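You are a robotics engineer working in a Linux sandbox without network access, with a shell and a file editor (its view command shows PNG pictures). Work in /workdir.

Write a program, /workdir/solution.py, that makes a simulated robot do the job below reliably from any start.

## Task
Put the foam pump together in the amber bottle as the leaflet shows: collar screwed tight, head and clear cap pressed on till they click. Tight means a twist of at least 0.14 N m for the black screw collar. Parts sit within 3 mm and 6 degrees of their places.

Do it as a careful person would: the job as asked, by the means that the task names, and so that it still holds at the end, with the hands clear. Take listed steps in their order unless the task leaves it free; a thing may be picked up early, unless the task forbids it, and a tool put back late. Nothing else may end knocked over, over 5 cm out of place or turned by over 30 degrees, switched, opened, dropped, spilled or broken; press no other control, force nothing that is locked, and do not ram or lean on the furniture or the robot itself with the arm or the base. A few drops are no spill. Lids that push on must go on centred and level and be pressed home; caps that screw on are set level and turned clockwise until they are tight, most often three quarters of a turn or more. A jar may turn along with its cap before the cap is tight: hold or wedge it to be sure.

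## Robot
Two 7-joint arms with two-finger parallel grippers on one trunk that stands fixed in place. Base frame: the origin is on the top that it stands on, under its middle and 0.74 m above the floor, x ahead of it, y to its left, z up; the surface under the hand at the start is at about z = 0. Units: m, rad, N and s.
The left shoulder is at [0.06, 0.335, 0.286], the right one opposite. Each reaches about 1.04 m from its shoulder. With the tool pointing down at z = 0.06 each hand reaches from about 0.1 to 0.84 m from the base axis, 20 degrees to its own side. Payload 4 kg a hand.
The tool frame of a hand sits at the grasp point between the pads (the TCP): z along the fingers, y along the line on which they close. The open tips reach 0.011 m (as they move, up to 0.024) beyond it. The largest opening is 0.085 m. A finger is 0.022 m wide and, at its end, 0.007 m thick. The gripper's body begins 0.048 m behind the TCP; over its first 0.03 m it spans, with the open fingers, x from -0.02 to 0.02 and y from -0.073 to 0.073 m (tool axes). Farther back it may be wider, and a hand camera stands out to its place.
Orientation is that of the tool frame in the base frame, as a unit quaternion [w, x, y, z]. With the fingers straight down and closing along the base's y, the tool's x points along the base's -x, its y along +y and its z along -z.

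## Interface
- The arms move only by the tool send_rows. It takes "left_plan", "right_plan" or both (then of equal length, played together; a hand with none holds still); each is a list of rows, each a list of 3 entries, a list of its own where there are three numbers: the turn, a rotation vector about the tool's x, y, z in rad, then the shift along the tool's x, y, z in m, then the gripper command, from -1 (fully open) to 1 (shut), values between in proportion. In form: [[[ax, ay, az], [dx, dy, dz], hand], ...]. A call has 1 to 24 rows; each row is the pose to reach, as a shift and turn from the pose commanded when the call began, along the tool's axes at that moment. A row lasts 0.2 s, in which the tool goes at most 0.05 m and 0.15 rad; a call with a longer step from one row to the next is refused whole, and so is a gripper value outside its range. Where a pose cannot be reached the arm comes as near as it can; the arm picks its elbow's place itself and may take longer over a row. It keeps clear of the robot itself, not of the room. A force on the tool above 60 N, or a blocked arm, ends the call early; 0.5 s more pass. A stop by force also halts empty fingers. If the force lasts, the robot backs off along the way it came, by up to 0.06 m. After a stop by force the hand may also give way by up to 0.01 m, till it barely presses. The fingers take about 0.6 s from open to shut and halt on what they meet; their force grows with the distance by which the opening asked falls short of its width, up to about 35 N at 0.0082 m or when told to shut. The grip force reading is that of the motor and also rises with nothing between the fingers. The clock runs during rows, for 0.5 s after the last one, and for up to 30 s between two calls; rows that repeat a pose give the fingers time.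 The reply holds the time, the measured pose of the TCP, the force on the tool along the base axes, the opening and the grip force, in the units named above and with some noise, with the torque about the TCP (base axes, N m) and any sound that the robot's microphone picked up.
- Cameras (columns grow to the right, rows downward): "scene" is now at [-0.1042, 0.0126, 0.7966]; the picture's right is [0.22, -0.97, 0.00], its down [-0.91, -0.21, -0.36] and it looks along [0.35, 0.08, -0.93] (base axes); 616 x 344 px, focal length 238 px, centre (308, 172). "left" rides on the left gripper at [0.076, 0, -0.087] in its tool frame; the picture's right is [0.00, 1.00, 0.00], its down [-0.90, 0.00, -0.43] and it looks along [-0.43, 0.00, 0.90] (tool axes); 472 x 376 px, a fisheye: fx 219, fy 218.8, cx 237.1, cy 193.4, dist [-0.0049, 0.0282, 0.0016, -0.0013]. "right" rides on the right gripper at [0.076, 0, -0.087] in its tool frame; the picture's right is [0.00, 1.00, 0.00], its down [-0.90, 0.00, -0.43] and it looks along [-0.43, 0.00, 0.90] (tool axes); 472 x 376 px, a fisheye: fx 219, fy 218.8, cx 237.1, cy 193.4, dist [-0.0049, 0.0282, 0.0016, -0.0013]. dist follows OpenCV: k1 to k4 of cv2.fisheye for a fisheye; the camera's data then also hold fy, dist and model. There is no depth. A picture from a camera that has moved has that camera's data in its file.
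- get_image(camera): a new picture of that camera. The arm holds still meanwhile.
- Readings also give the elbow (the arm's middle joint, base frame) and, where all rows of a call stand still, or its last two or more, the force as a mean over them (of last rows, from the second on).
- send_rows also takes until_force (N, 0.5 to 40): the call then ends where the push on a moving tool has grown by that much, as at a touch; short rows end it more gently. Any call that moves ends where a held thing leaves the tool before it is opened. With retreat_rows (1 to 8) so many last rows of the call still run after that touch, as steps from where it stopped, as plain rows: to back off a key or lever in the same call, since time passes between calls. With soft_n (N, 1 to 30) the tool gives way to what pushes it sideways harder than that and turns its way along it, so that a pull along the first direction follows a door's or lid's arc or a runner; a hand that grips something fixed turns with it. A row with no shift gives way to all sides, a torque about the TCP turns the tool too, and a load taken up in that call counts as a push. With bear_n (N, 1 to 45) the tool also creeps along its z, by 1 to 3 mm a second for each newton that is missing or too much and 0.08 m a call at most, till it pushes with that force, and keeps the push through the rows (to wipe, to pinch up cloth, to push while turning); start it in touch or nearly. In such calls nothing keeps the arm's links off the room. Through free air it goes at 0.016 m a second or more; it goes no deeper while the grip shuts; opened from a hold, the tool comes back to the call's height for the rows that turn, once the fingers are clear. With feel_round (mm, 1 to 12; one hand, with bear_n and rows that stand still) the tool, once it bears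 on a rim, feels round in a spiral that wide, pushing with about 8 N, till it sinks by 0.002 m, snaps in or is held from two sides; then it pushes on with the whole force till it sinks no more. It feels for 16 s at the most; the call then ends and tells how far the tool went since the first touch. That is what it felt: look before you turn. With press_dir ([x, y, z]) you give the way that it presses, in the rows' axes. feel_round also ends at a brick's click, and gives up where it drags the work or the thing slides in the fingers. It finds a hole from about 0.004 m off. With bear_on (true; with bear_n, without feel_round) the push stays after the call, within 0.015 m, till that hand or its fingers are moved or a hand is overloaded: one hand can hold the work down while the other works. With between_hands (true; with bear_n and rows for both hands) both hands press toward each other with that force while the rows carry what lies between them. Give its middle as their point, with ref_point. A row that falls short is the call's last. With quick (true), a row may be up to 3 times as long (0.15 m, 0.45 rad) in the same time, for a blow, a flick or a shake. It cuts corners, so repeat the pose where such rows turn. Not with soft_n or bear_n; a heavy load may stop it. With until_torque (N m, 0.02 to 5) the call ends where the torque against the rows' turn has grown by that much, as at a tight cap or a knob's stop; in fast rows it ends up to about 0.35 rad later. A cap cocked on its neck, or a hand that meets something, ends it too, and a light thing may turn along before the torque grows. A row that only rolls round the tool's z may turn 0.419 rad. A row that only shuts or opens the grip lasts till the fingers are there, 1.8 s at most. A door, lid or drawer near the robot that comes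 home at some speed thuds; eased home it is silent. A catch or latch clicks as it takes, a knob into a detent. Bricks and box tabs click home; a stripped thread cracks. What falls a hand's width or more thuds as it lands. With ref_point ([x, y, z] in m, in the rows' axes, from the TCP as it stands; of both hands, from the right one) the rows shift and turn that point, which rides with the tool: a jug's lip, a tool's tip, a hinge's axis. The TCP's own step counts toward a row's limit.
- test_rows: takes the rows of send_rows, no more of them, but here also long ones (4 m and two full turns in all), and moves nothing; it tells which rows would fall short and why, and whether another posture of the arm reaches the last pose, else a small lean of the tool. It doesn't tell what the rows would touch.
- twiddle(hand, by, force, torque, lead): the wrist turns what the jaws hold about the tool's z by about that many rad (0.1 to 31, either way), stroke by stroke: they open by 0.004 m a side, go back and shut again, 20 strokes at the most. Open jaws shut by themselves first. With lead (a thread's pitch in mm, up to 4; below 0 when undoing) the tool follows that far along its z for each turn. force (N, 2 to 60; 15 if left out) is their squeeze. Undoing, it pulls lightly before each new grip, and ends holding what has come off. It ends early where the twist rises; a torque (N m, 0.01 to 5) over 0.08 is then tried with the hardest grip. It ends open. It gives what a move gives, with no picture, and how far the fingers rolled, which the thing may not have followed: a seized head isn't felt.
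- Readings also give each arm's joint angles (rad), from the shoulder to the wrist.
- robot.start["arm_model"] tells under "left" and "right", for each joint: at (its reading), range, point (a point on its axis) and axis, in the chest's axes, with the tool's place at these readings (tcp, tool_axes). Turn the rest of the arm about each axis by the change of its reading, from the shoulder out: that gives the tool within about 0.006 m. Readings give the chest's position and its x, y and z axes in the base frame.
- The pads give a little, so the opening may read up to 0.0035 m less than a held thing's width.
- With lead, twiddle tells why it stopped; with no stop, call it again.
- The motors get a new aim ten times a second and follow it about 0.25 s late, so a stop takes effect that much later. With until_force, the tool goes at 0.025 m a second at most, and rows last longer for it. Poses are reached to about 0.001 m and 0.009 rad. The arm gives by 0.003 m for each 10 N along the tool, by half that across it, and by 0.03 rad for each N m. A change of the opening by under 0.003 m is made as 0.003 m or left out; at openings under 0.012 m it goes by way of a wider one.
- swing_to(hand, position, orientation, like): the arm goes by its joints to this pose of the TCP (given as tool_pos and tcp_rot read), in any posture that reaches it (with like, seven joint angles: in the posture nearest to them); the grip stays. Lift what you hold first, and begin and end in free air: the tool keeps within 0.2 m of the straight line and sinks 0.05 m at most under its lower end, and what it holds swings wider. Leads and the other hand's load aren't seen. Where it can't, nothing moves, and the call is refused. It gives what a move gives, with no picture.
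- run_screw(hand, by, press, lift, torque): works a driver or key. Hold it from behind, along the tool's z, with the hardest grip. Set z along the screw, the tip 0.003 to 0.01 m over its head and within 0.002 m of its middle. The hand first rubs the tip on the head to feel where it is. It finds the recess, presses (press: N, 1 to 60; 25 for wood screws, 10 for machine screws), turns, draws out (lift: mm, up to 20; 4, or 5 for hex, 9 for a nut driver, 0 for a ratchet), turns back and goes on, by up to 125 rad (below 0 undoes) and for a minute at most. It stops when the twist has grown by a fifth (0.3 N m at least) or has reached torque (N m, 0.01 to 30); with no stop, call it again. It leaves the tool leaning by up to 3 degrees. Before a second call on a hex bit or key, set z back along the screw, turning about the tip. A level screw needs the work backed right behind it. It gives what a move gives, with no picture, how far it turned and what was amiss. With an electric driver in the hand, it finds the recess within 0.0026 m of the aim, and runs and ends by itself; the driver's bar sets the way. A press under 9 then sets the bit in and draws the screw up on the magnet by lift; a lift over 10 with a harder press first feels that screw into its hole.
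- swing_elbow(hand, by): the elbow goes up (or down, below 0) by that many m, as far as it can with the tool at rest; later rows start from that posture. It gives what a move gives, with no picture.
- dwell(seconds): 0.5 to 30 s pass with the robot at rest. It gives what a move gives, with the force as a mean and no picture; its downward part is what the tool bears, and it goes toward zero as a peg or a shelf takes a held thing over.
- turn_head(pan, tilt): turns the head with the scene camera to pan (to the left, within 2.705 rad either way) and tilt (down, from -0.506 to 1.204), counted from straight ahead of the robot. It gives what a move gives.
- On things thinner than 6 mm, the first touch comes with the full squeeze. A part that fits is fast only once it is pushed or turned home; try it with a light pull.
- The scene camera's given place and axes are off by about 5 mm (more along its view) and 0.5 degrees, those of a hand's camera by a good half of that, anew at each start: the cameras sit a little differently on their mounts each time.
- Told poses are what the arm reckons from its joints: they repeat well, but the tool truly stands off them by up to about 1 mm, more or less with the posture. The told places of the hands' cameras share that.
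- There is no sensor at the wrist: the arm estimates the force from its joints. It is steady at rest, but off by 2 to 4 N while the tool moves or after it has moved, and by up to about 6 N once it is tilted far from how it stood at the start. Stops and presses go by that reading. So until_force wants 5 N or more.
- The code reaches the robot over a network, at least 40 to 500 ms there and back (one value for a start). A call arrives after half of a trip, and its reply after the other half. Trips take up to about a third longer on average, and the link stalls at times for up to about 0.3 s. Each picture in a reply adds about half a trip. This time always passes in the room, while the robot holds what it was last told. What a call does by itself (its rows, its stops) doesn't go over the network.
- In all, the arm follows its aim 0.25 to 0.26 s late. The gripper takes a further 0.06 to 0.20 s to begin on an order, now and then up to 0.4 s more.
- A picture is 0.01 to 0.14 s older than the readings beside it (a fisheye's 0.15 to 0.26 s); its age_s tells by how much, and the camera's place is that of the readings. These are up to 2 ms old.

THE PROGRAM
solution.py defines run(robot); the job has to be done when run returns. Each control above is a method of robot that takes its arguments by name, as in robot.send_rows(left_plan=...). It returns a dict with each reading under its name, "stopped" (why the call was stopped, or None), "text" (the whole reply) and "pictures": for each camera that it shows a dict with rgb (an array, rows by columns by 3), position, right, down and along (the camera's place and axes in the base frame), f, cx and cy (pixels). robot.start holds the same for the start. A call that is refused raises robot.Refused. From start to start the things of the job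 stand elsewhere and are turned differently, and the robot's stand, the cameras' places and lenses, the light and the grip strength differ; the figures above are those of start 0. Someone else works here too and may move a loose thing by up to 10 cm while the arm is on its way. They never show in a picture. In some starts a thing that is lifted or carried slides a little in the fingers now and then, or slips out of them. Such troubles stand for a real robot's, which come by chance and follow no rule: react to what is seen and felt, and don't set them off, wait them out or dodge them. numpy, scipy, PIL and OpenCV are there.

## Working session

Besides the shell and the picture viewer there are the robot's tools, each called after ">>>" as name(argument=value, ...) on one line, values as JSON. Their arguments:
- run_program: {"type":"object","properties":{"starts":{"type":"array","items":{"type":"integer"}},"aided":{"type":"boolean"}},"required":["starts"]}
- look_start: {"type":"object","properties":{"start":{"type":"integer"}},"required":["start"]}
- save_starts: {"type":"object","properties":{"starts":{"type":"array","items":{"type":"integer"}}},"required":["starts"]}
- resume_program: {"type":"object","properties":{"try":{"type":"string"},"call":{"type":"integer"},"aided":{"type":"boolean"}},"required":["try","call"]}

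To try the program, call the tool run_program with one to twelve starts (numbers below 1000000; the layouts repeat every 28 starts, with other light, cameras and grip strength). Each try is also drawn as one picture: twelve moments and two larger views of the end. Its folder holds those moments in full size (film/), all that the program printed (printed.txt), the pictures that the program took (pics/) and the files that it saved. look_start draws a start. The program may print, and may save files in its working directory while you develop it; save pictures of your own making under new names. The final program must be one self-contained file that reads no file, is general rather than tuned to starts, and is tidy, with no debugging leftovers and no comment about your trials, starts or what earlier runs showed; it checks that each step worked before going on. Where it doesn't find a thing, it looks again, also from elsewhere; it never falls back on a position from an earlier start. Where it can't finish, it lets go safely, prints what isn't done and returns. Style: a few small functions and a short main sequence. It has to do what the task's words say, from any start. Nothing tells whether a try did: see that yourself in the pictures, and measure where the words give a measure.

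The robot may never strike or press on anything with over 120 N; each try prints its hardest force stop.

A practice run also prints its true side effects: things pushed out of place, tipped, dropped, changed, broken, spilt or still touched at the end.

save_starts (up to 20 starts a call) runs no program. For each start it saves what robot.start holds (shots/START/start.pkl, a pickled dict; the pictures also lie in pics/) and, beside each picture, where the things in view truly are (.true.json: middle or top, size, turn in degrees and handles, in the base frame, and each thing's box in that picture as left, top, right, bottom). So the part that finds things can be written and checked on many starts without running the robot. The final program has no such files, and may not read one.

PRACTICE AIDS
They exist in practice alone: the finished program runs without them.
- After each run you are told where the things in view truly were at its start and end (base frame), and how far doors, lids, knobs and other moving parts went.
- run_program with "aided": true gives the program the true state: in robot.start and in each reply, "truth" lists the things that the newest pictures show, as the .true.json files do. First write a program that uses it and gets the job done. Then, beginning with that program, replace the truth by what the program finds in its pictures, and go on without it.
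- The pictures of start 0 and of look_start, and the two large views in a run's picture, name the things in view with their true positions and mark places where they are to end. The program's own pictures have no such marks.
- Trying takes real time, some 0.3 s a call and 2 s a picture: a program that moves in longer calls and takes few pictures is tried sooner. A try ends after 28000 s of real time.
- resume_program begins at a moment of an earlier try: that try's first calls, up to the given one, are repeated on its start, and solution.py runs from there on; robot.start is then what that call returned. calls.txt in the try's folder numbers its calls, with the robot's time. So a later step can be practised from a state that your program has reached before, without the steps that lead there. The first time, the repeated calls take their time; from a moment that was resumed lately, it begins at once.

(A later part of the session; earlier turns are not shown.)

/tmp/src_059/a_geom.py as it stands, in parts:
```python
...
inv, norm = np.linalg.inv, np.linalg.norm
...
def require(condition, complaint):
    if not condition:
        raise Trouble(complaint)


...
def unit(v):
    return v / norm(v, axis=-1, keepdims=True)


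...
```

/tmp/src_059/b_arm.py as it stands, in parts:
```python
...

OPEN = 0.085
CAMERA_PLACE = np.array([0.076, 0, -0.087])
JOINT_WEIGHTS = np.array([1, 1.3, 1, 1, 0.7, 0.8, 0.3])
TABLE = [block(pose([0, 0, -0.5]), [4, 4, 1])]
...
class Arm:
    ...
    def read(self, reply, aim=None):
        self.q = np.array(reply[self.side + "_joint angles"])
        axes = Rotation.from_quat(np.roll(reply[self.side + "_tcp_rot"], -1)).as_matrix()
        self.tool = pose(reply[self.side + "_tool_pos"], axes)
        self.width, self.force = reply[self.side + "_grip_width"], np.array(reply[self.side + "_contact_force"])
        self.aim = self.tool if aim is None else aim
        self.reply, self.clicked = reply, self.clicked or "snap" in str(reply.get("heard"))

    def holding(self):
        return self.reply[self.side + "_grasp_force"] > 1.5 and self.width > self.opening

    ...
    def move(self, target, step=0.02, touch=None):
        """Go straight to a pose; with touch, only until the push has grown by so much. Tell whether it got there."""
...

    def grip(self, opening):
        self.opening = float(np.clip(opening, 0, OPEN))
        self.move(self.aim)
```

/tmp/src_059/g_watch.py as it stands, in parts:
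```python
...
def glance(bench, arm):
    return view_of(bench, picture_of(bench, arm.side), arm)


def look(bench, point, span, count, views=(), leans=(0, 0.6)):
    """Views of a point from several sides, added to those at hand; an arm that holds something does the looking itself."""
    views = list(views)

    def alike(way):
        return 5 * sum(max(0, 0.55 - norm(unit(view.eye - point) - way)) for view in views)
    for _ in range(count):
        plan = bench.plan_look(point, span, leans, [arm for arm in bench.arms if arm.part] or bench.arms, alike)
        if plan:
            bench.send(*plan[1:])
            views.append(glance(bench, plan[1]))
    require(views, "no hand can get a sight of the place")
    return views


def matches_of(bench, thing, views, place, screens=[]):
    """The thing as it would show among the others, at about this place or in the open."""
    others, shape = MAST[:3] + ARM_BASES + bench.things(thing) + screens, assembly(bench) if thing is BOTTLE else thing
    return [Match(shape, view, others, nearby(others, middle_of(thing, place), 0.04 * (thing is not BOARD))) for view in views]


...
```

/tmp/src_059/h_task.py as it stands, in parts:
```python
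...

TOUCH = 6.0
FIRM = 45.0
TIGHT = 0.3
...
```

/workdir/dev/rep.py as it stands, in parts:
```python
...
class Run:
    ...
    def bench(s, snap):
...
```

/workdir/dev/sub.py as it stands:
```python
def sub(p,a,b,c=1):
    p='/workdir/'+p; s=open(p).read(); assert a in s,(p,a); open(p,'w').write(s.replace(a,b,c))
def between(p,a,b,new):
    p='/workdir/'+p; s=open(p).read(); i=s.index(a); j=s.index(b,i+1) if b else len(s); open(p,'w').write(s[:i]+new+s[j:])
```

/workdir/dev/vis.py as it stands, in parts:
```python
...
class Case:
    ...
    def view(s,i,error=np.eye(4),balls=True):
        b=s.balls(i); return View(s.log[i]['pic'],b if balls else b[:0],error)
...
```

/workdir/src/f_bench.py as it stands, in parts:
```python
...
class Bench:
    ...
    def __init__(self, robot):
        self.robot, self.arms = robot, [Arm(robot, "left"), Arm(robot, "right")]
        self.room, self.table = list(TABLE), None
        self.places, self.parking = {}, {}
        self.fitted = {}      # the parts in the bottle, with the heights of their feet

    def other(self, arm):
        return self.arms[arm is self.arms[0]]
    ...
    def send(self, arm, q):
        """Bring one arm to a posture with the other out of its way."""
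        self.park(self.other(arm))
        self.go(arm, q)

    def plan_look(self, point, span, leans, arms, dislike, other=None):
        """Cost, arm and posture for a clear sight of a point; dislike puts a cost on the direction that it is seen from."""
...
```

```bash
cd /workdir; cat dev/hook.py dev/resume.py dev/aid.py dev/rep.py dev/sub.py dev/show.sh; cat dev/resume.txt; cat /tmp/t25.py; ls dev
```

```text
# ---- dev hook: logs beliefs against the truth and keeps replayable records
import pickle, time, traceback, os, zlib
np.set_printoptions(precision=3, suppress=True, linewidth=200)
LOG, RECORDS, TRUTH, STATE = [], [], {}, dict(call=0, t=0., depth=0, bench=None)
SHORT = {t.name: k for k, t in dict(seal=SEAL, barrel=BARREL, spring=SPRING, piston=PISTON, collar=COLLAR, gauze=GAUZE, head=HEAD, cap=CAP, bottle=BOTTLE, board=BOARD, leaflet=LEAFLET).items()}
def log(*a):
    LOG.append('%4d %5.0f ' % (STATE['call'], STATE['t']) + ' ' * STATE['depth'] + ' '.join(map(str, a)))
    with open('log.txt', 'a') as f: f.write(LOG[-1] + '\n')
def mm(v): return '[' + ' '.join('%.1f' % (1000 * x) for x in np.ravel(v)) + ']'
class Spy:
    def __init__(s, robot): s.r, s.start, s.Refused = robot, robot.start, robot.Refused; s.note(robot.start)
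    def note(s, rep):
        STATE['t'] = rep.get('t', STATE['t'])
        for t in rep.get('truth') or []:
            if t['name'] in NAMES and t['centre'][2] < 0.7:
                old = TRUTH.get(t['name']); TRUTH[t['name']] = t
                b = STATE['bench']; held = b and any(a.part is NAMES[t['name']] or norm(a.tool[:3, 3] - t['centre']) < .08 and a.grasp and a.holding() for a in b.arms)
                if old and not held and norm(np.subtract(old['centre'], t['centre'])) > 0.0025: log('  TRUTH moved', SHORT[t['name']], old['centre'], '->', t['centre'], 'tilt', t['tilt'])
    def __getattr__(s, name):
        def call(**k):
            try: rep = getattr(s.r, name)(**k)
            except s.r.Refused as e: STATE['call'] += 1; log('  refused', name, str(e)[:100]); raise
            STATE['call'] += 1; s.note(rep)
            if rep.get('stopped') and 'until_force' not in k or rep.get('stopped') and 'changed by' not in rep['stopped']: log('  STOP', name, rep['stopped'][:200])
            for a in STATE['bench'].arms if STATE['bench'] and 'left_tool_pos' in rep else []:
                t = a.part and next((t for t in rep.get('truth') or [] if t['name'] == a.part.name), None)
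                if t:
                    rot = Rotation.from_quat(np.roll(rep[a.side + '_tcp_rot'], -1)).as_matrix()
                    now = np.r_[(np.array(t['centre']) - rep[a.side + '_tool_pos']) @ rot]
                    if STATE.get('hold') and STATE['hold'][0] is a.grasp and norm(now - STATE['hold'][1]) > .0022:
                        log('  SLID', SHORT[a.part.name], mm(now - STATE['hold'][1]), 'up in tool', rot[2], 'tilt', t['tilt'], 'w', rep[a.side + '_grip_width'], 'in', name); STATE['hold'] = None
                    if not STATE.get('hold') or STATE['hold'][0] is not a.grasp: STATE['hold'] = (a.grasp, now)
            if rep.get('heard'): log('  heard', rep['heard'])
            if name == 'twiddle': log('  twiddle', {a: b for a, b in rep.items() if not a.startswith(('left', 'right', 'chest', 'head', 'text', 'pictures', 'truth'))}, rep[k['hand'] + '_tool_pos'], '|', [l for l in rep['text'].split('\n') if not l.startswith(('left', 'right', 'chest', 'head', 't:'))])
            return rep
        return call
def off(thing, place):
    t = TRUTH.get(thing.name)
    if not t or place is None: return '?'
    if thing is BOARD: return mm((place[:3, 3] - t['centre'])[:2])
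    mid = (place @ [0.0035 * (thing is HEAD), 0, thing.height / 2, 1])[:3]
    return mm(mid - t['centre']) + ' tilt %.0f/%d' % (np.degrees(np.arccos(np.clip(place[2, 2], -1, 1))), t['tilt'])
_view_init = View.__init__
def view_init(s, picture, balls, error=np.eye(4)): _view_init(s, picture, balls, error); s.raw = (picture, balls, error)
View.__init__ = view_init
PICS = {}
def packed(a):
    if isinstance(a, View): return ('view', packed(a.raw[0]), *a.raw[1:], a.frame.copy())
    if isinstance(a, dict) and 'rgb' in a:
        PICS.setdefault(id(a), (a, len(PICS))); return ('pic', PICS[id(a)][1])
    if isinstance(a, Thing): return ('thing', a.name)
    if isinstance(a, Arm): return ('arm', a.side)
    if isinstance(a, Bench): return ('bench', snapshot(a))
    if isinstance(a, Grasp): return ('grasp', dict(vars(a), band=dict(vars(a.band))))
    if isinstance(a, list): return ('list', [packed(x) for x in a])
    return ('raw', a)
def snapshot(b):
    out = {k: v for k, v in vars(b).items() if k not in ('robot', 'arms', 'places', 'fitted', 'parking')}
    out.update(room=list(b.room), places={k.name: v for k, v in b.places.items()}, fitted={k.name: v for k, v in b.fitted.items()}, parking={a.side: q for a, q in b.parking.items()},
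        arms=[dict({k: v for k, v in vars(a).items() if k not in ('robot', 'chain', 'reply')}, part=a.part and a.part.name, grasp=a.grasp and dict(vars(a.grasp), band=vars(a.grasp.band)), low=a.chain.low.copy(), high=a.chain.high.copy()) for a in b.arms])
    return out
FINDS = []
_convincing = convincing
def convincing(thing, find):
    if not FINDS or FINDS[-1] is not find: FINDS.append(find)
    return _convincing(thing, find)
def traced(name, after=None, keep=False, before=None):
    fn = globals()[name]
    def wrapper(*a, **k):
        if isinstance(a[0], Bench): STATE['bench'] = a[0]
        names = ' '.join(SHORT[x.name] if isinstance(x, Thing) else x.side if isinstance(x, Arm) else '' for x in a).strip()
        if keep: RECORDS.append(dict(fn=name, call=STATE['call'], args=[packed(x) for x in (a if isinstance(a[0], Bench) else (STATE['bench'], *a))], kw=k, truth=dict(TRUTH)))
        if not after: log(name, names, before(*a) if before else '')
        STATE['depth'] += 1; t0 = time.process_time(); n = len(FINDS); res = 'RAISED'
        try: res = fn(*a, **k); return res
        except Trouble as e:
            if not getattr(e, 'logged', 0): log('TROUBLE', e); e.logged = 1
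            raise
        finally:
            STATE['depth'] -= 1
            if after: log(name, names, '->', res if not isinstance(res, (np.ndarray, Find, list)) else '', ' '.join('q%.2f/%d' % (f.quality, f.length) for f in FINDS[n:]), after(*a), 'cpu %.1f' % (time.process_time() - t0))
    globals()[name] = wrapper
def grasp_text(b, part, arm, g, q):
    T = b.places[part] @ g.tool
    return 'w%.1f ' % (1000 * g.band.width) + 'g%.1f tilt%4.0f vert%3.0f h%3.0f op%2.0f' % (g.cost, np.degrees(np.arctan2(-g.tool[2, 0], -g.tool[2, 2])), np.degrees(np.arccos(min(1, -T[2, 2]))), 1000 * (g.tool @ [0, 0, tip_reach(g.band.width) - .01, 1])[2], 1000 * (g.opening - g.band.width) / 2)
for _n in ('survey', 'locate', 'set_down', 'put', 'inspect', 'screw_tight', 'twist_collar', 'press_home', 'recover', 'withdraw'): traced(_n)
traced('add', keep=True)
traced('watch_hand', lambda b, a: 'parked' if b.parked(b.other(a)) else '')
traced('pick', before=grasp_text)
traced('scan_room', lambda b: ' '.join(off(t, b.places.get(t)) for t in (BOTTLE, BOARD)))
traced('spot_board', lambda b, *a: off(BOARD, b.places[BOARD]) + ' yaw %.1f' % np.degrees(np.arctan2(*b.places[BOARD][1::-1, 0])), True)
traced('spot', lambda b, t, *a: off(t, b.places.get(t)), True)
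traced('confirm', lambda b, t, *a: off(t, b.places.get(t)), True)
traced('check_hold', lambda arm, *a: off(arm.part, arm.tool @ inv(arm.grasp.tool)), True)
def fitted_text(b, t, *a):
    f = FOUND[-1]; return 'q%.2f/%d ' % (f.quality, f.length) + off(t, f.place) + ' true %s' % (TRUTH.get(t.name) or {}).get('centre')
FOUND = []
_spot_fitted = spot_fitted
def spot_fitted(*a): FOUND.append(_spot_fitted(*a)); return FOUND[-1]
traced('spot_fitted', fitted_text, True)
_move = Arm.move
def move(s, target, step=0.02, touch=None, **k):
    ok = _move(s, target, step, touch, **k)
    if touch or not ok or s.opening == 0 and s.force[2] > 3: log('  move', s.side, 'touch', touch, ok, 'at', mm(s.tool[:3, 3]), 'short', mm(s.tool[:3, 3] - target[:3, 3]), 'F', s.force, 'w', mm(s.width))
    return ok
Arm.move = move
_grip = Arm.grip
def grip(s, opening): _grip(s, opening); log('  grip', s.side, mm(opening), '->', mm(s.width), 'gf', s.reply[s.side + '_grasp_force'], 'F', s.force)
Arm.grip = grip
def logged_swing(self, q, halvings=3):
    q0 = self.q
    try: ok = _swing(self, q, halvings)
    except Trouble:
        log('STOPPED swing', self.side, q0, q, self.chain.forward(np.array([q0, q]))[0][:, :3, 3]); raise
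    if halvings == 3 and not ok: log('  swing astray', self.side, q0, q, 'got', self.q)
    return ok
Arm.swing = logged_swing
_run = run
def run(robot):
    try: _run(Spy(robot))
    except Exception: log(traceback.format_exc()); print(traceback.format_exc()[-700:])
    log('END cpu %.0f' % time.process_time())
    print('calls', STATE['call'], 't', STATE['t'], 'cpu %.0f' % time.process_time())
    pics = [dict(p, rgb=cv2.imencode('.png', np.asarray(p['rgb']))[1]) for p, _ in PICS.values()]
    pickle.dump(dict(records=RECORDS, pics=pics, start={k: v for k, v in robot.start.items() if k != 'pictures'}), open('records.pkl', 'wb'))

# ---- dev: go on from an 'add' record of one of the runs listed in dev/resume.txt
_fresh = run
def run(robot):
    import pickle
    if robot.start.get("t", 9) < 1: return _fresh(robot)
    best = (9, None, None)
    for name in open('/workdir/dev/resume.txt').read().split():
        d = pickle.load(open(f'/workdir/runs/{name}/records.pkl', 'rb'))
        for rec in d['records']:
            if rec['fn'] == 'add':
                miss = max(np.abs(a['q'] - robot.start[a['side'] + '_joint angles']).max() for a in rec['args'][0][1]['arms'])
                if miss < best[0]: best = (miss, rec, d['start'])
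    miss, rec, start = best
    robot.start.update({k: start[k] for k in ('arm_model', 'chest position')})
    b, snap = Bench(robot), rec['args'][0][1]
    for k, v in snap.items():
        if k not in ('places', 'fitted', 'parking', 'arms'): setattr(b, k, v)
    b.places = {NAMES[k]: v for k, v in snap['places'].items()}; b.fitted = {NAMES[k]: v for k, v in snap['fitted'].items()}
    b.parking = {a: snap['parking'][a.side] for a in b.arms}
    for a, d in zip(b.arms, snap['arms']):
        d = dict(d); a.chain.low, a.chain.high = d.pop('low'), d.pop('high'); vars(a).update(d); a.part = a.grasp = None
    STATE['call'] = rec['call']; TRUTH.update(rec['truth']); STATE['bench'] = b; log('RESUMED miss', miss)
    missing = PARTS[PARTS.index(NAMES[rec['args'][1][1]]):]
    if 'EXPERIMENT' in globals(): return EXPERIMENT(b, robot)
    try:
        while missing:
            add(b, missing[0]); del missing[0]
    except Trouble as trouble: print(trouble)
    withdraw(b)
    print('missing', [p.name for p in missing])

# ---- dev aids
NAMES = {t.name: t for t in PARTS + [BOTTLE, BOARD, LEAFLET]}
def true_pose(t, head=None):
    thing = NAMES[t['name']]; c = np.array(t['centre']); yaw = np.radians(t['yaw']); tilt = np.radians(t['tilt'])
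    if thing in (BOARD, LEAFLET, BOTTLE): return pose(c * [1, 1, 0]) @ turn(Z, yaw)
    if t['tilt'] < 3: F = turn(Z, yaw)
    elif t['tilt'] > 170: F = turn(Z, yaw + np.pi / 2 * (thing is HEAD)) @ turn(X, np.pi)
    elif thing is HEAD:
        h = yaw - np.pi / 2 if head is None else head
        F = turn(Z, h) @ turn(Y, tilt) @ turn(Z, np.sign(np.sin(yaw - h)) * np.radians(66))
    else: F = turn(Z, 0. if head is None else head) @ turn(Y, tilt)
    return pose(c) @ F @ pose(-thing.height / 2 * Z - 0.0035 * X * (thing is HEAD))
def true_room(bench, board):
    B = abs(board[1, 0]) < 0.9
    bench.furnish(turn(Z, np.pi / 4) @ pose([0.126, -0.211, 0]) if B else pose([0.336, 0.2, 0]))
def true_bench(robot, truth, heads={}):
    bench = Bench(robot)
    for t in truth:
        if t['centre'][2] < 0.5 and t['name'] in NAMES: bench.places[NAMES[t['name']]] = true_pose(t, heads.get(t['name']))
    if BOARD not in bench.places:
        s, g = bench.places[SEAL], bench.places[SPRING]
        bench.places[BOARD] = pose((s @ [0.105, 0.04, 0, 1])[:3] * [1, 1, 0], s[:3, :3])
    for part in (SEAL, SPRING, GAUZE):
        bench.places.setdefault(part, bench.places[BOARD] @ pose(MM * np.array(STATIONS[part])))
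    true_room(bench, bench.places[BOARD])
    for arm in bench.arms: bench.choose_parking(arm)
    return bench
def said(rep):
    extra = {k: v for k, v in rep.items() if not k.startswith(('left', 'right', 'chest', 'head', 'text', 'pictures', 'truth', 'stopped')) and k != 't'}
    lines = [l for l in rep['text'].split('\n') if not l.startswith(('left', 'right', 'chest', 'head', 't:', 'stopped'))]
    if extra or lines: print('   TEXT:', ' | '.join(lines), extra)
_swing = Arm.swing
def logged_swing(self, q, halvings=3):
    q0 = self.q
    try: ok = _swing(self, q, halvings)
    except Trouble:
        tl = self.chain.forward(np.array([q0, q]))[0]
        print('STOPPED swing', self.side, np.round(q0, 2), np.round(q, 2), np.round(tl[:, :3, 3], 3)); raise
    if halvings == 3 and (not ok or VERBOSE): print('swing', ok, self.side, np.round(q0, 2).tolist(), np.round(q, 2).tolist(), 'got', np.round(self.q, 2).tolist(), np.round(self.tool[:3, 3], 3), self.reply['t'])
    return ok
Arm.swing = logged_swing
VERBOSE = False
"""Replay of records: load(run) -> list of records; args(rec) rebuilds bench and views with the current sources."""
import sys, pickle, time, glob, os
exec(''.join(open(f).read() for f in sorted(glob.glob('/workdir/src/[a-z]_*.py'))) + open('/workdir/dev/aid.py').read())
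np.set_printoptions(precision=3, suppress=True, linewidth=170)
SHORT = {t.name: k for k, t in dict(seal=SEAL, barrel=BARREL, spring=SPRING, piston=PISTON, collar=COLLAR, gauze=GAUZE, head=HEAD, cap=CAP, bottle=BOTTLE, board=BOARD, leaflet=LEAFLET).items()}
class R: pass
def mm(v): return '[' + ' '.join('%.1f' % (1000 * x) for x in np.ravel(v)) + ']'
def grasp_of(d):
    b = d.get('band') or dict(low=0, width=d['width'])
    return Grasp(d['tool'], min((x for p in PARTS for x in p.bands), key=lambda x: abs(x.low - b['low']) + abs(x.width - b['width'])), d['opening'], d['cost'])
class Run:
    def __init__(s, name):
        s.dir = name if os.path.isdir(name) else glob.glob(f'/workdir/runs/{name}')[0]; s.name = os.path.basename(s.dir)
        d = pickle.load(open(s.dir + '/records.pkl', 'rb')); s.records, s.pics, s.start = d['records'], d['pics'], d['start']
    def pic(s, i): return dict(s.pics[i], rgb=cv2.imdecode(s.pics[i]['rgb'], 1))
    def bench(s, snap):
        r = R(); r.start = s.start; b = Bench(r)
        for k, v in snap.items():
            if k not in ('places', 'fitted', 'parking', 'arms'): setattr(b, k, v)
        b.places = {NAMES[k]: v for k, v in snap['places'].items()}; b.fitted = {NAMES[k]: v for k, v in snap['fitted'].items()}
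        b.parking = {a: snap['parking'][a.side] for a in b.arms if a.side in snap['parking']}
        for a, d in zip(b.arms, snap['arms']):
            d = dict(d); a.chain.low, a.chain.high = d.pop('low'), d.pop('high'); vars(a).update(d)
            a.shunned = list(getattr(a, 'shunned', [])); a.part = NAMES.get(a.part); a.grasp = a.grasp and grasp_of(a.grasp)
        return b
    def args(s, rec):
        box = []
        def un(a):
            k = a[0]
            if k == 'view':
                p = un(a[1]); v = View(p, *a[2:4]); v.rgb = p['rgb']; v.frame = a[4] if len(a) > 4 else v.frame; return v
            if k == 'pic': return s.pic(a[1])
            if k == 'thing': return NAMES[a[1]]
            if k == 'arm': return box[0].arms[a[1] == 'right']
            if k == 'bench': box.append(s.bench(a[1])); return box[0]
            if k == 'grasp': return grasp_of(a[1])
            if k == 'list': return [un(x) for x in a[1]]
            return a[1]
        return [un(a) for a in rec['args']]
    def of(s, fn, thing=None):
        return [r for r in s.records if r['fn'] == fn and (thing is None or subject(r) is thing)]
    def at(s, call, fn=None): return next(r for r in s.records if r['call'] == call and fn in (None, r['fn']))
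def subject(rec):
    for a in rec['args']:
        if a[0] == 'thing': return NAMES[a[1]]
    return next((NAMES[a['part']] for a in rec['args'][0][1]['arms'] if a['part']), None)
def off(thing, place, truth):
    t = truth.get(thing.name)
    if not t or place is None: return '?'
    mid = (place @ [0.0035 * (thing is HEAD), 0, thing.height / 2, 1])[:3]
    return mm(mid - t['centre']) + ' tilt %.0f/%d' % (np.degrees(np.arccos(np.clip(place[2, 2], -1, 1))), t['tilt'])
def overlay(view, items, centre=None, half=50, scale=3, rgb=None):
    rgb = view.rgb if rgb is None else rgb
    if centre is None: x0, y0, w, h = 0, 0, rgb.shape[1], rgb.shape[0]
    else: u = view.pixels(np.array([centre]))[0]; x0, y0, w, h = int(u[0]) - half, int(u[1]) - half, 2 * half, 2 * half
    im = cv2.warpAffine(np.ascontiguousarray(rgb[:, :, ::-1]), np.array([[scale, 0, -x0 * scale], [0, scale, -y0 * scale]], float), (int(w * scale), int(h * scale)), flags=cv2.INTER_CUBIC)
    im = (255 * (im / 255.) ** .8).astype(np.uint8)
    for k, (thing, place) in enumerate(items):
        pts = Match(thing, view, []).outline(place, 0.)[0]
        if not len(pts): continue
        a, b = np.split(view.pixels(pts, place), 2)
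        for u in ((a + b) / 2 - [x0, y0]) * scale: cv2.circle(im, (int(u[0] * 16), int(u[1] * 16)), 10, [(0, 255, 0), (255, 0, 255), (0, 255, 255)][k % 3], -1, cv2.LINE_AA, 4)
    return im
def sheet(ims, cols, out='/tmp/m.png'):
    ims = ims + [0 * ims[0]] * (-len(ims) % cols); cv2.imwrite(out, np.vstack([np.hstack(ims[k:k + cols]) for k in range(0, len(ims), cols)]))
def label(im, s): cv2.putText(im, s, (3, 13), 0, 0.45, (0, 255, 255), 1); return im
def sub(p,a,b,c=1):
    p='/workdir/'+p; s=open(p).read(); assert a in s,(p,a); open(p,'w').write(s.replace(a,b,c))
def between(p,a,b,new):
    p='/workdir/'+p; s=open(p).read(); i=s.index(a); j=s.index(b,i+1) if b else len(s); open(p,'w').write(s[:i]+new+s[j:])
#!/bin/bash
# dev/show.sh run from to : compact log
awk -v a=${2:-0} -v b=${3:-9999} '$1>=a && $1<=b' /workdir/runs/$1/log.txt | grep -v "spot_board\| let_go\| locate \| inspect " | sed -E 's/ cpu [0-9.]+//; s/-> None//; s/^ *([0-9]+) +[0-9]+ /\1/; s/ +/ /g; s/F \[[^]]* ([-0-9.]+) ?\]/Fz \1/' | cut -c1-${4:-150}
051_start19 051_start24
exec(open('/workdir/dev/rep.py').read())
def joint(b, views, full):
    place = b.places[BOARD]; ms = matches_of(b, BOARD, views, place); total = np.eye(4)
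    pivot = np.array([0, 0.033, 0.104])
    for blur, k in ((3., 1), (1.2, .5), (0., .2), (0., .1)):
        outs = [m.outline(place, blur) for m in ms]
        def split(x): return nudge(x[..., :6], place[:3, 3]) @ place, nudge(x[..., 6:], pivot)
        def rate(x):
            P, E = split(x); return sum(m.rate(o, m.view.frame @ inv(E) @ inv(m.view.frame) @ P, blur) for m, o in zip(ms, outs))
        x = climb(rate, k * np.array([.002, .002, 0, 0, 0, .01, *[full] * 3, .01, .01, .004]), 8)
        q = rate(x[None])[0] / sum(o[1].sum() for o in outs)
        place, E = split(x); total = total @ E
        for v in views: v.frame = v.frame @ E
    return place, total, q
for name in sys.argv[1:]:
    r = Run(name); rec = r.of('spot', BOTTLE)[0]
    for full in (None, 0, 0.001):
        b, th, views, c, rad = r.args(rec)
        sides = [[np.allclose(a[3], arm.camera_error) for arm in b.arms].index(True) for a in rec['args'][2][1]]
        main = int(np.mean(sides) > .5); views = [v for v, s in zip(views, sides) if s == main]
        if full is not None:
            P, E, q = joint(b, views, full); b.places[BOARD] = P
            s = 'q%.2f rot %s t %s' % (q, np.round(np.degrees(Rotation.from_matrix(E[:3, :3]).as_rotvec()), 2), mm((E @ [0, .033, .104, 1])[:3] - [0, .033, .104]))
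        else: s = 'n %d' % len(views)
        errs = []
        for th in (BOTTLE, SEAL, COLLAR, PISTON):
            t = rec['truth'].get(th.name)
            if t and t['tilt'] < 3:
                T = true_pose(t); T[2, 3] += 0
                for m in matches_of(b, th, views, T):
                    f = fit([m], T, [.002] * 3 + [0] * 3, blurs=BLURS[1:]); ray = unit(middle_of(th, T) - m.view.eye); d = (f.place - T)[:3, 3]
                    if f.quality > .15 and f.length > 80: errs.append(norm(d - ray * (ray @ d)))
        print(name[-7:], full, s, 'bearing rms %.2f n %d' % (1000 * np.sqrt(np.mean(np.square(errs))), len(errs)))
aid.py
aid0.py
base0.py
build.sh
calib.py
calib0.pkl
calib1.pkl
cam.py
draw.py
ds.py
exp1.py
exp10.py
exp11.py
exp12.py
exp13.py
exp14.py
exp15.py
exp16.py
exp2.py
exp3.py
exp4.py
exp5.py
exp6.py
exp7.py
exp8.py
exp9.py
holdtest.py
hook.py
kin0.py
mock0.py
mont.py
par.sh
plan0.py
plantest.py
rep.py
resume.py
resume.txt
show.sh
sub.py
t.py
t2.py
t24.pkl
t3.py
tdims.py
tparts.py
truth.py
tscene.py
util0.py
vis.py
```

```bash
cd /workdir; ls -d runs/05[0-9]* | tr '\n' ' '; for r in runs/059*; do echo "== $r"; grep -n "put \|touch\|pick " $r/log.txt | grep -v "touch None" | sed -E 's/^[0-9]+: *//; s/ +/ /g; s/ at \[[^]]*\]//; s/move (left|right) touch //; s/ w \[.*//' | awk '/put /{p=1; printf "\n%s: ", $4; next} /pick /{p=0; next} {if(p || /False/) {printf "%s%s %s %s; ", (p?"":"\n  PICK "$1" "), $4, $8, $0~/False/? $10 $11 $12 $13:""}}' | cut -c1-260; echo; done
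```

```text
runs/050_start19 runs/050_start24 runs/050_start4 runs/051_start19 runs/051_start2 runs/051_start24 runs/051_start4 runs/052_start24 runs/052_start4 runs/053_start24 runs/053_start4 runs/054_start19 runs/055_start19 runs/056_start19 runs/057_start19 runs/058_start19 runs/059_start28 runs/059_start29 runs/059_start30 runs/059_start32 runs/059_start33 runs/059_start34 == runs/059_start28

  PICK 29 False 7.7] [0.80.81.9]; 
right: False 1.5] [0.20.22.5]; True -0.2] ; 
left: False 2.4] [0.-1.1.6]; 
right: True 1.2] ; 
right: True 0.8] ; 
right: False 9.3] [-1.11.12.2]; False 0.7] [1.40.51.2]; True -0.3] ; True -0.2] ; 
left: False 3.4] [0.8-0.51.8]; 
  PICK 282 False 29.3] [-1.11.21.2]; 
right: False 8.0] [3.5-0.4-0.5]; True 5.4] ; True 5.4] ; True 5.2] ; True 5.0] ; True 5.2] ; True 5.2] ; True 5.2] ; True 5.2] ; True 5.0] ; True 5.1] ; True 4.9] ; True 4.9] ; True 5.0] ; True 5.1] ; True 5.1] ; True 5.2] ; True 5.3] ; True 5.1] ; True 4.8] ;

== runs/059_start29

  PICK 32 False 6.8] [0.11.72.2]; 
right: False 0.9] [0.71.11.5]; True -0.5] ; 
right: False 1.7] [1.5-0.70.1]; 
right: True 0.2] ; 
right: True 0.5] ; 
right: True 0.5] ; True 0.3] ; True -0.8] ; 
left: False 2.3] [1.80.90.7]; 
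left: True 3.8] ; 
right: False 0.5] [1.71.22.3]; 

== runs/059_start30

  PICK 33 False 7.5] [0.81.0.4]; 
right: True 1.3] ; True 0.1] ; 
left: 
right: False 2.7] [-0.8-3.6-0.3]; 
right: True 0.2] ; 
right: True 1.7] ; 
right: False 26.0] [-0.41.11.7]; False 26.3] [-0.9-0.11.2]; False 25.8] [0.20.20.5]; False 24.9] [0.0.10.9]; False 24.8] [-0.5-0.4-0.2]; False 24.9] [-1.60.0.]; False 25.1] [0.7-0.82.9]; False 25.3] [-0.21.61.3]; False 25.1] [-2.1-0.41.3]; False 24.2] [-0.70.3
right: False 9.6] [-0.90.2-1.4]; True 1.6] ; True -0.1] ; True -0.4] ; 
left: False 2.8] [-1.2-0.70.2]; 
left: False -0.2] [-0.82.6-4.3]; 

== runs/059_start32

== runs/059_start33

  PICK 32 False 7.7] [-1.8-1.13.6]; 
left: 
left: 
left: 
left: 
left: 
left: 
left: 
left: True 0.5] ; 

== runs/059_start34

  PICK 36 False 7.3] [-1.0.0.4]; 
right: False 2.1] [-0.1-0.31.6]; True -0.7] ; 
left: False 2.2] [-0.9-1.50.8]; 
right: True 0.5] ; 
right: True 0.9] ; 
right: False 12.2] [-0.30.51.]; False 2.6] [-0.50.21.4]; True 0.4] ; True -0.1] ; 
left: False 1.2] [-2.3-0.81.4]; 
left: False 6.0] [-0.21.9-3.5]; True 5.1] ; False 5.7] [-1.30.9-2.3]; False 5.0] [-0.71.1-3.2]; True 3.4] ; 
right: False 0.8] [-0.1-0.31.6]; 
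```

```bash
cd /workdir; cp -r src /tmp/src_ctx12; cat > /tmp/e1.py <<'EOF'
exec(open('/workdir/dev/sub.py').read())
# arm
sub('src/b_arm.py', '''        self.reply, self.clicked = reply, self.clicked or "snap" in str(reply.get("heard"))
''', '''        self.reply, self.clicked = reply, self.clicked or "snap" in str(reply.get("heard"))
        require(not self.part or self.holding(), "it slipped out of the fingers")
''')
sub('src/b_arm.py', '''    def grip(self, opening):''', '''    def ease(self, target):
        """Go slowly to a pose unless something is in the way; a single stop may be only the force reading's drift."""
        return self.move(target, 0.004, TOUCH) or self.move(target, 0.004, TOUCH)

    def grip(self, opening):''')
sub('src/b_arm.py', '''OPEN = 0.085
''', '''OPEN = 0.085
TOUCH = 6.0
''')
sub('src/h_task.py', '''TOUCH = 6.0
''', '')
sub('src/f_bench.py', '''        self.fitted = {}      # the parts in the bottle, with the heights of their feet
''', '''        self.fitted = {}      # the parts in the bottle, with the heights of their feet
        self.clues = {}       # where parts were when they got lost
''')
# watch
between('src/g_watch.py', 'def look(', 'def matches_of', '''def look(bench, point, span, count, views=(), leans=(0, 0.6), arms=()):
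    """Views of a point from several sides, added to those at hand; an arm that holds something does the looking itself."""
    views = list(views)

    def alike(way):
        return 5 * sum(max(0, 0.55 - norm(unit(view.eye - point) - way)) for view in views)
    for _ in range(count):
        plan = bench.plan_look(point, span, leans, arms or [arm for arm in bench.arms if arm.part] or bench.arms, alike)
        with suppress(Trouble):
            require(plan, "no hand can get a sight of the place")
            bench.send(*plan[1:])
            views.append(glance(bench, plan[1]))
    require(views, "no hand can get a sight of the place")
    return views


''')
EOF
python3 /tmp/e1.py; sed -n 1,80p runs/059_start30/log.txt | cut -c1-170 | head -60; dev/show.sh 059_start30 330 520 | tail -70
```

```text
   6     8 scan_room  -> None q0.78/2186 q0.89/2582 q0.39/1568 q0.34/401 [1.6 -1.7 -0.5] tilt 0/0 ? cpu 18.1
   6     8 survey  
  22    72  spot_board  -> None q0.13/7928 q0.13/7928 [-3.3 -0.8] yaw -90.7 cpu 2.1
  22    72  spot bottle -> True q0.14/1407 [0.5 -1.9 -0.5] tilt 0/0 cpu 0.9
  22    72  spot seal -> True q0.23/1099 [-4.0 -1.5 -0.5] tilt 0/0 cpu 5.0
  22    72  spot gauze -> True q0.12/218 [-1.6 0.4 -0.0] tilt 0/0 cpu 1.3
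  22    72  spot collar -> True q0.13/2085 [-3.0 -0.3 -0.3] tilt 15/16 cpu 7.4
  22    72  spot piston -> True q0.17/924 [0.3 0.3 0.0] tilt 0/0 cpu 4.0
  22    72  spot barrel -> True q0.14/1251 [0.4 2.4 -0.3] tilt 87/87 cpu 5.8
  22    72  spot head -> False q0.06/575 ? cpu 9.4
  22    72  spot cap -> False q0.10/1122 ? cpu 2.7
  22    72  spot spring -> True q0.33/307 [-1.7 0.1 -0.0] tilt 0/0 cpu 2.1
  22    72 add seal 
  22    72  locate seal 
  28   113   spot_board  -> None q0.33/2318 [1.4 0.8] yaw -90.7 cpu 0.3
  28   113   spot seal -> True q0.49/524 [0.4 -0.1 -0.5] tilt 0/0 cpu 3.1
  28   113  pick seal right g4.5 tilt  -0 vert  0 h 17 op 5
  29   119     grip right [20.0] -> [20.1] gf 0.0 F [-0.6 -1.4 -0.8]
  31   122   confirm seal -> None q0.51/181 [1.5 -0.3 -0.5] tilt 0/0 cpu 0.1
  33   129     move right touch 6.0 False at [112.5 33.0 50.2] short [-0.2 -0.3 7.5] F [0.8 1.  0.4] w [20.1]
  35   131     grip right [8.3] -> [9.9] gf 7.9 F [ 0.5  1.3 -0.7]
  36   133  put right 
  44   159   watch_hand right ->    cpu 0.9
  45   162   check_hold right -> None q0.31/412 [0.6 0.6 -0.2] tilt 0/0 cpu 0.3
  45   162   confirm bottle -> None q0.30/782 [0.7 0.2 -0.5] tilt 0/0 cpu 0.1
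  48   167     move right touch 6.0 True at [137.1 176.2 136.9] short [0.6 0.2 1.3] F [-0.7 -1.   2.6] w [9.9]
  49   169     grip right [13.5] -> [13.6] gf 0.1 F [-0.7  0.  -1.5]
  50   171     SLID seal [0.2 -0.3 -15.9] up in tool [-0.001 -0.004 -1.   ] tilt 0 w 0.0136 in send_rows
  50   171     move right touch 30 True at [136.8 176.4 121.9] short [-0.3 0.3 0.1] F [-0.9  1.2 -2.2] w [13.6]
  51   172     grip right [20.0] -> [20.5] gf 0.0 F [-1.2  1.4 -1.8]
  52   175  inspect seal 
  60   208   confirm bottle -> None q0.32/1469 [-0.1 -0.6 -0.5] tilt 0/0 cpu 0.2
  60   208   spot_fitted seal ->   q0.52/601 [-0.6 -0.9 -1.9] tilt 0/0 true [0.141, 0.162, 0.112] cpu 0.1
  60   208 add barrel 
  60   208  locate barrel 
  69   239   spot_board  -> None q0.19/1732 [-1.3 2.0] yaw -91.4 cpu 0.2
  69   239   spot barrel -> True q0.28/756 [-0.6 -0.2 0.3] tilt 86/87 cpu 3.3
  69   239  pick barrel left g2.4 tilt  90 vert  4 h124 op 9
  70   246     grip left [46.5] -> [46.5] gf 0.0 F [-0.4  0.3 -0.5]
  73   261   confirm barrel -> None q0.37/626 [0.8 1.4 0.3] tilt 86/87 cpu 0.1
  75   266     move left touch 6.0 True at [166.3 -260.8 36.8] short [0.2 -0.5 -0.2] F [-0.2 -0.2  0.4] w [46.5]
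  76   267     grip left [25.5] -> [27.9] gf 15.4 F [-0.2 -0.5  0.3]
  77   270     TRUTH moved barrel [0.217, -0.225, 0.017] -> [0.258, -0.26, 0.012] tilt 81
  77   270     STOP send_rows stopped in row 6 (left hand): the held thing left the tool; the commanded pose is now the measured one
  77   270     move left touch None False at [166.1 -260.2 77.2] short [0.0 0.1 0.2] F [-0.5  0.3  0. ] w [25.1]
  77   270  put left 
  79   277     SLID barrel [681.2 55.0 196.3] up in tool [ 0.298 -0.227 -0.927] tilt 81 w 0.0251 in swing_to
  80   283     SLID barrel [16.3 -820.9 -313.8] up in tool [-0.824  0.222 -0.521] tilt 81 w 0.0251 in swing_to
  81   288     SLID barrel [171.9 541.7 378.4] up in tool [-0.722 -0.662 -0.199] tilt 81 w 0.0251 in swing_to
  82   290     SLID barrel [-130.9 -442.9 -243.5] up in tool [-1.  0.  0.] tilt 81 w 0.0251 in swing_to
  85   306   watch_hand left ->    cpu 0.5
  86   308   TROUBLE it slipped out of the fingers
  86   308  recover  
  86   308   locate bottle 
  94   336    spot_board  -> None q0.25/1320 [2.1 -0.7] yaw -91.7 cpu 0.2
  94   336    spot bottle -> True q0.32/1261 [0.5 -2.0 -0.5] tilt 0/0 cpu 0.7
  94   336  locate barrel 
 101   358   spot_board  -> None q0.14/1210 [0.8 3.2] yaw -91.0 cpu 0.2
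 101   358   spot barrel -> False q0.00/0 [-215.9 410.5 47.0] tilt 0/81 cpu 2.7
 105   371   spot barrel -> False q0.09/269 [-215.9 410.5 47.0] tilt 0/81 cpu 2.6
366 move right touch 6.0 False at [144.7 167.3 162.7] short [-0.2 1.2 22.7] Fz 1.5 w [46.8]
369 move right touch 6.0 False at [146.1 167.4 162.4] short [0.3 0.3 22.4] Fz 1.6 w [46.8]
371 TROUBLE it does not go in
371 recover 
384 spot bottle -> True q0.25/1662 [0.3 1.3 -0.5] tilt 0/0
384 put right 
387 SLID collar [2.1 0.3 -0.7] up in tool [-0. -0.003 -1. ] tilt 21 w 0.0459 in swing_to
391 watch_hand right -> 
392 check_hold right q0.24/1028 [-0.0 1.4 -1.8] tilt 22/21
392 confirm bottle q0.23/1254 [1.1 2.7 -0.5] tilt 0/0
395 move right touch 6.0 False at [140.5 161.9 148.5] short [-0.9 0.4 9.6] Fz -1.4 w [45.9]
398 TRUTH moved bottle [0.141, 0.162, 0.057] -> [0.145, 0.165, 0.058] tilt 2
398 TRUTH moved barrel [0.141, 0.162, 0.069] -> [0.145, 0.165, 0.07] tilt 2
398 move right touch 6.0 True at [142.6 162.0 140.5] short [-0.1 0.5 1.6] Fz 2.6 w [45.9]
399 TRUTH moved seal [0.144, 0.163, 0.113] -> [0.147, 0.167, 0.112] tilt 0
399 TRUTH moved piston [0.143, 0.162, 0.135] -> [0.146, 0.167, 0.134] tilt 0
399 TRUTH moved collar [0.143, 0.163, 0.127] -> [0.146, 0.167, 0.126] tilt 0
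399 grip right [64.7] -> [64.5] gf 0.0 Fz 1.1
402 refused swing_to it found no way there; nothing moved
414 confirm bottle q0.24/1844 [-0.6 -0.3 -0.5] tilt 0/0
414 spot_fitted collar -> q0.25/1195 [-0.7 -0.0 -1.2] tilt 0/0 true [0.146, 0.167, 0.126]
414 screw_tight 
415 grip left [85.0] -> [85.3] gf 0.1 Fz -1.7
420 confirm bottle q0.18/1408 [-1.6 0.7 -0.5] tilt 0/0
422 move left touch 6.0 True at [139.3 166.5 37.8] short [0.5 -0.2 -0.1] Fz -3.3 w [85.3]
423 grip left [47.0] -> [55.2] gf 42.0 Fz -3.5
423 twist_collar 
424 grip right [70.0] -> [70.4] gf 0.1 Fz -0.4
428 confirm bottle q0.15/976 [-2.3 -0.9 -0.5] tilt 0/0
430 move right touch 6.0 True at [143.6 167.1 137.5] short [-0.1 0.0 -0.4] Fz -0.1 w [70.4]
431 TRUTH moved collar [0.146, 0.168, 0.126] -> [0.144, 0.167, 0.12] tilt 0
431 STOP twiddle the twist at the wrist rose to the torque asked for
431 twiddle {'stopped': 'the twist at the wrist rose to the torque asked for', 't': 1338.5, 'fingers rolled': 12.479, 'strokes': 7} [0.1447, 0.1688, 0
432 grip right [70.0] -> [69.1] gf 0.1 Fz -2.
434 grip left [85.0] -> [85.3] gf 0.0 Fz -3.6
442 confirm bottle q0.23/1784 [-1.3 0.2 -0.5] tilt 0/0
442 spot_fitted collar -> q0.23/1155 [-1.4 0.4 -0.9] tilt 0/0 true [0.144, 0.167, 0.12]
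442add gauze 
447 spot gauze -> True q0.17/130 [-1.1 1.1 -0.0] tilt 0/0
447 pick gauze left g0.6 tilt -0 vert 0 h 22 op 9
448 grip left [27.0] -> [27.3] gf 0.1 Fz -0.1
454 confirm gauze q0.24/71 [-0.4 1.2 -0.0] tilt 0/0
456 move left touch 6.0 True at [108.1 -120.9 57.4] short [-0.5 -0.1 -0.1] Fz -0.3 w [27.3]
457 grip left [6.0] -> [9.3] gf 35.9 Fz -0.3
458 put left 
462 watch_hand left -> 
463 check_hold left q0.35/94 [0.8 -0.1 1.0] tilt 0/0
463 confirm bottle q0.26/1449 [-0.8 1.0 -0.5] tilt 0/0
466 move left touch 6.0 False at [142.3 167.4 186.2] short [0.2 -0.4 2.8] Fz 0.2 w [9.3]
467 grip left [27.0] -> [26.7] gf 0.1 Fz -0.1
473 confirm bottle q0.22/1652 [-0.9 0.2 -0.5] tilt 0/0
473 spot_fitted gauze -> q0.31/154 [-0.4 -1.1 0.4] tilt 5/0 true [0.143, 0.168, 0.16]
473add head 
477 spot head -> True q0.32/305 [-0.4 -0.2 -0.4] tilt 87/90
477 recover 
481 spot bottle -> True q0.21/1897 [-0.9 0.8 -0.5] tilt 0/0
486 spot head -> True q0.23/384 [-1.2 1.5 0.1] tilt 79/90
486 recover 
492 spot bottle -> True q0.17/1820 [-0.1 1.1 -0.5] tilt 0/0
497 spot head -> True q0.35/416 [0.5 -0.1 -0.5] tilt 83/90
497 recover 
503 spot bottle -> True q0.22/1910 [-0.4 0.8 -0.5] tilt 0/0
509 spot head -> True q0.14/355 [-1.7 1.4 1.1] tilt 72/90
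509 pick head left g2.2 tilt-105 vert 33 h 24 op 9
510 grip left [42.0] -> [41.8] gf 0.1 Fz 0.
513 confirm head q0.24/196 [-0.2 1.1 1.1] tilt 72/90
515 move left touch 6.0 True at [100.6 -242.2 36.6] short [-0.7 0.3 -0.2] Fz 0.2 w [41.8]
516 grip left [21.0] -> [23.9] gf 14.9 Fz 0.3
517 put left 
520 refused swing_to it found no way there; nothing moved
```

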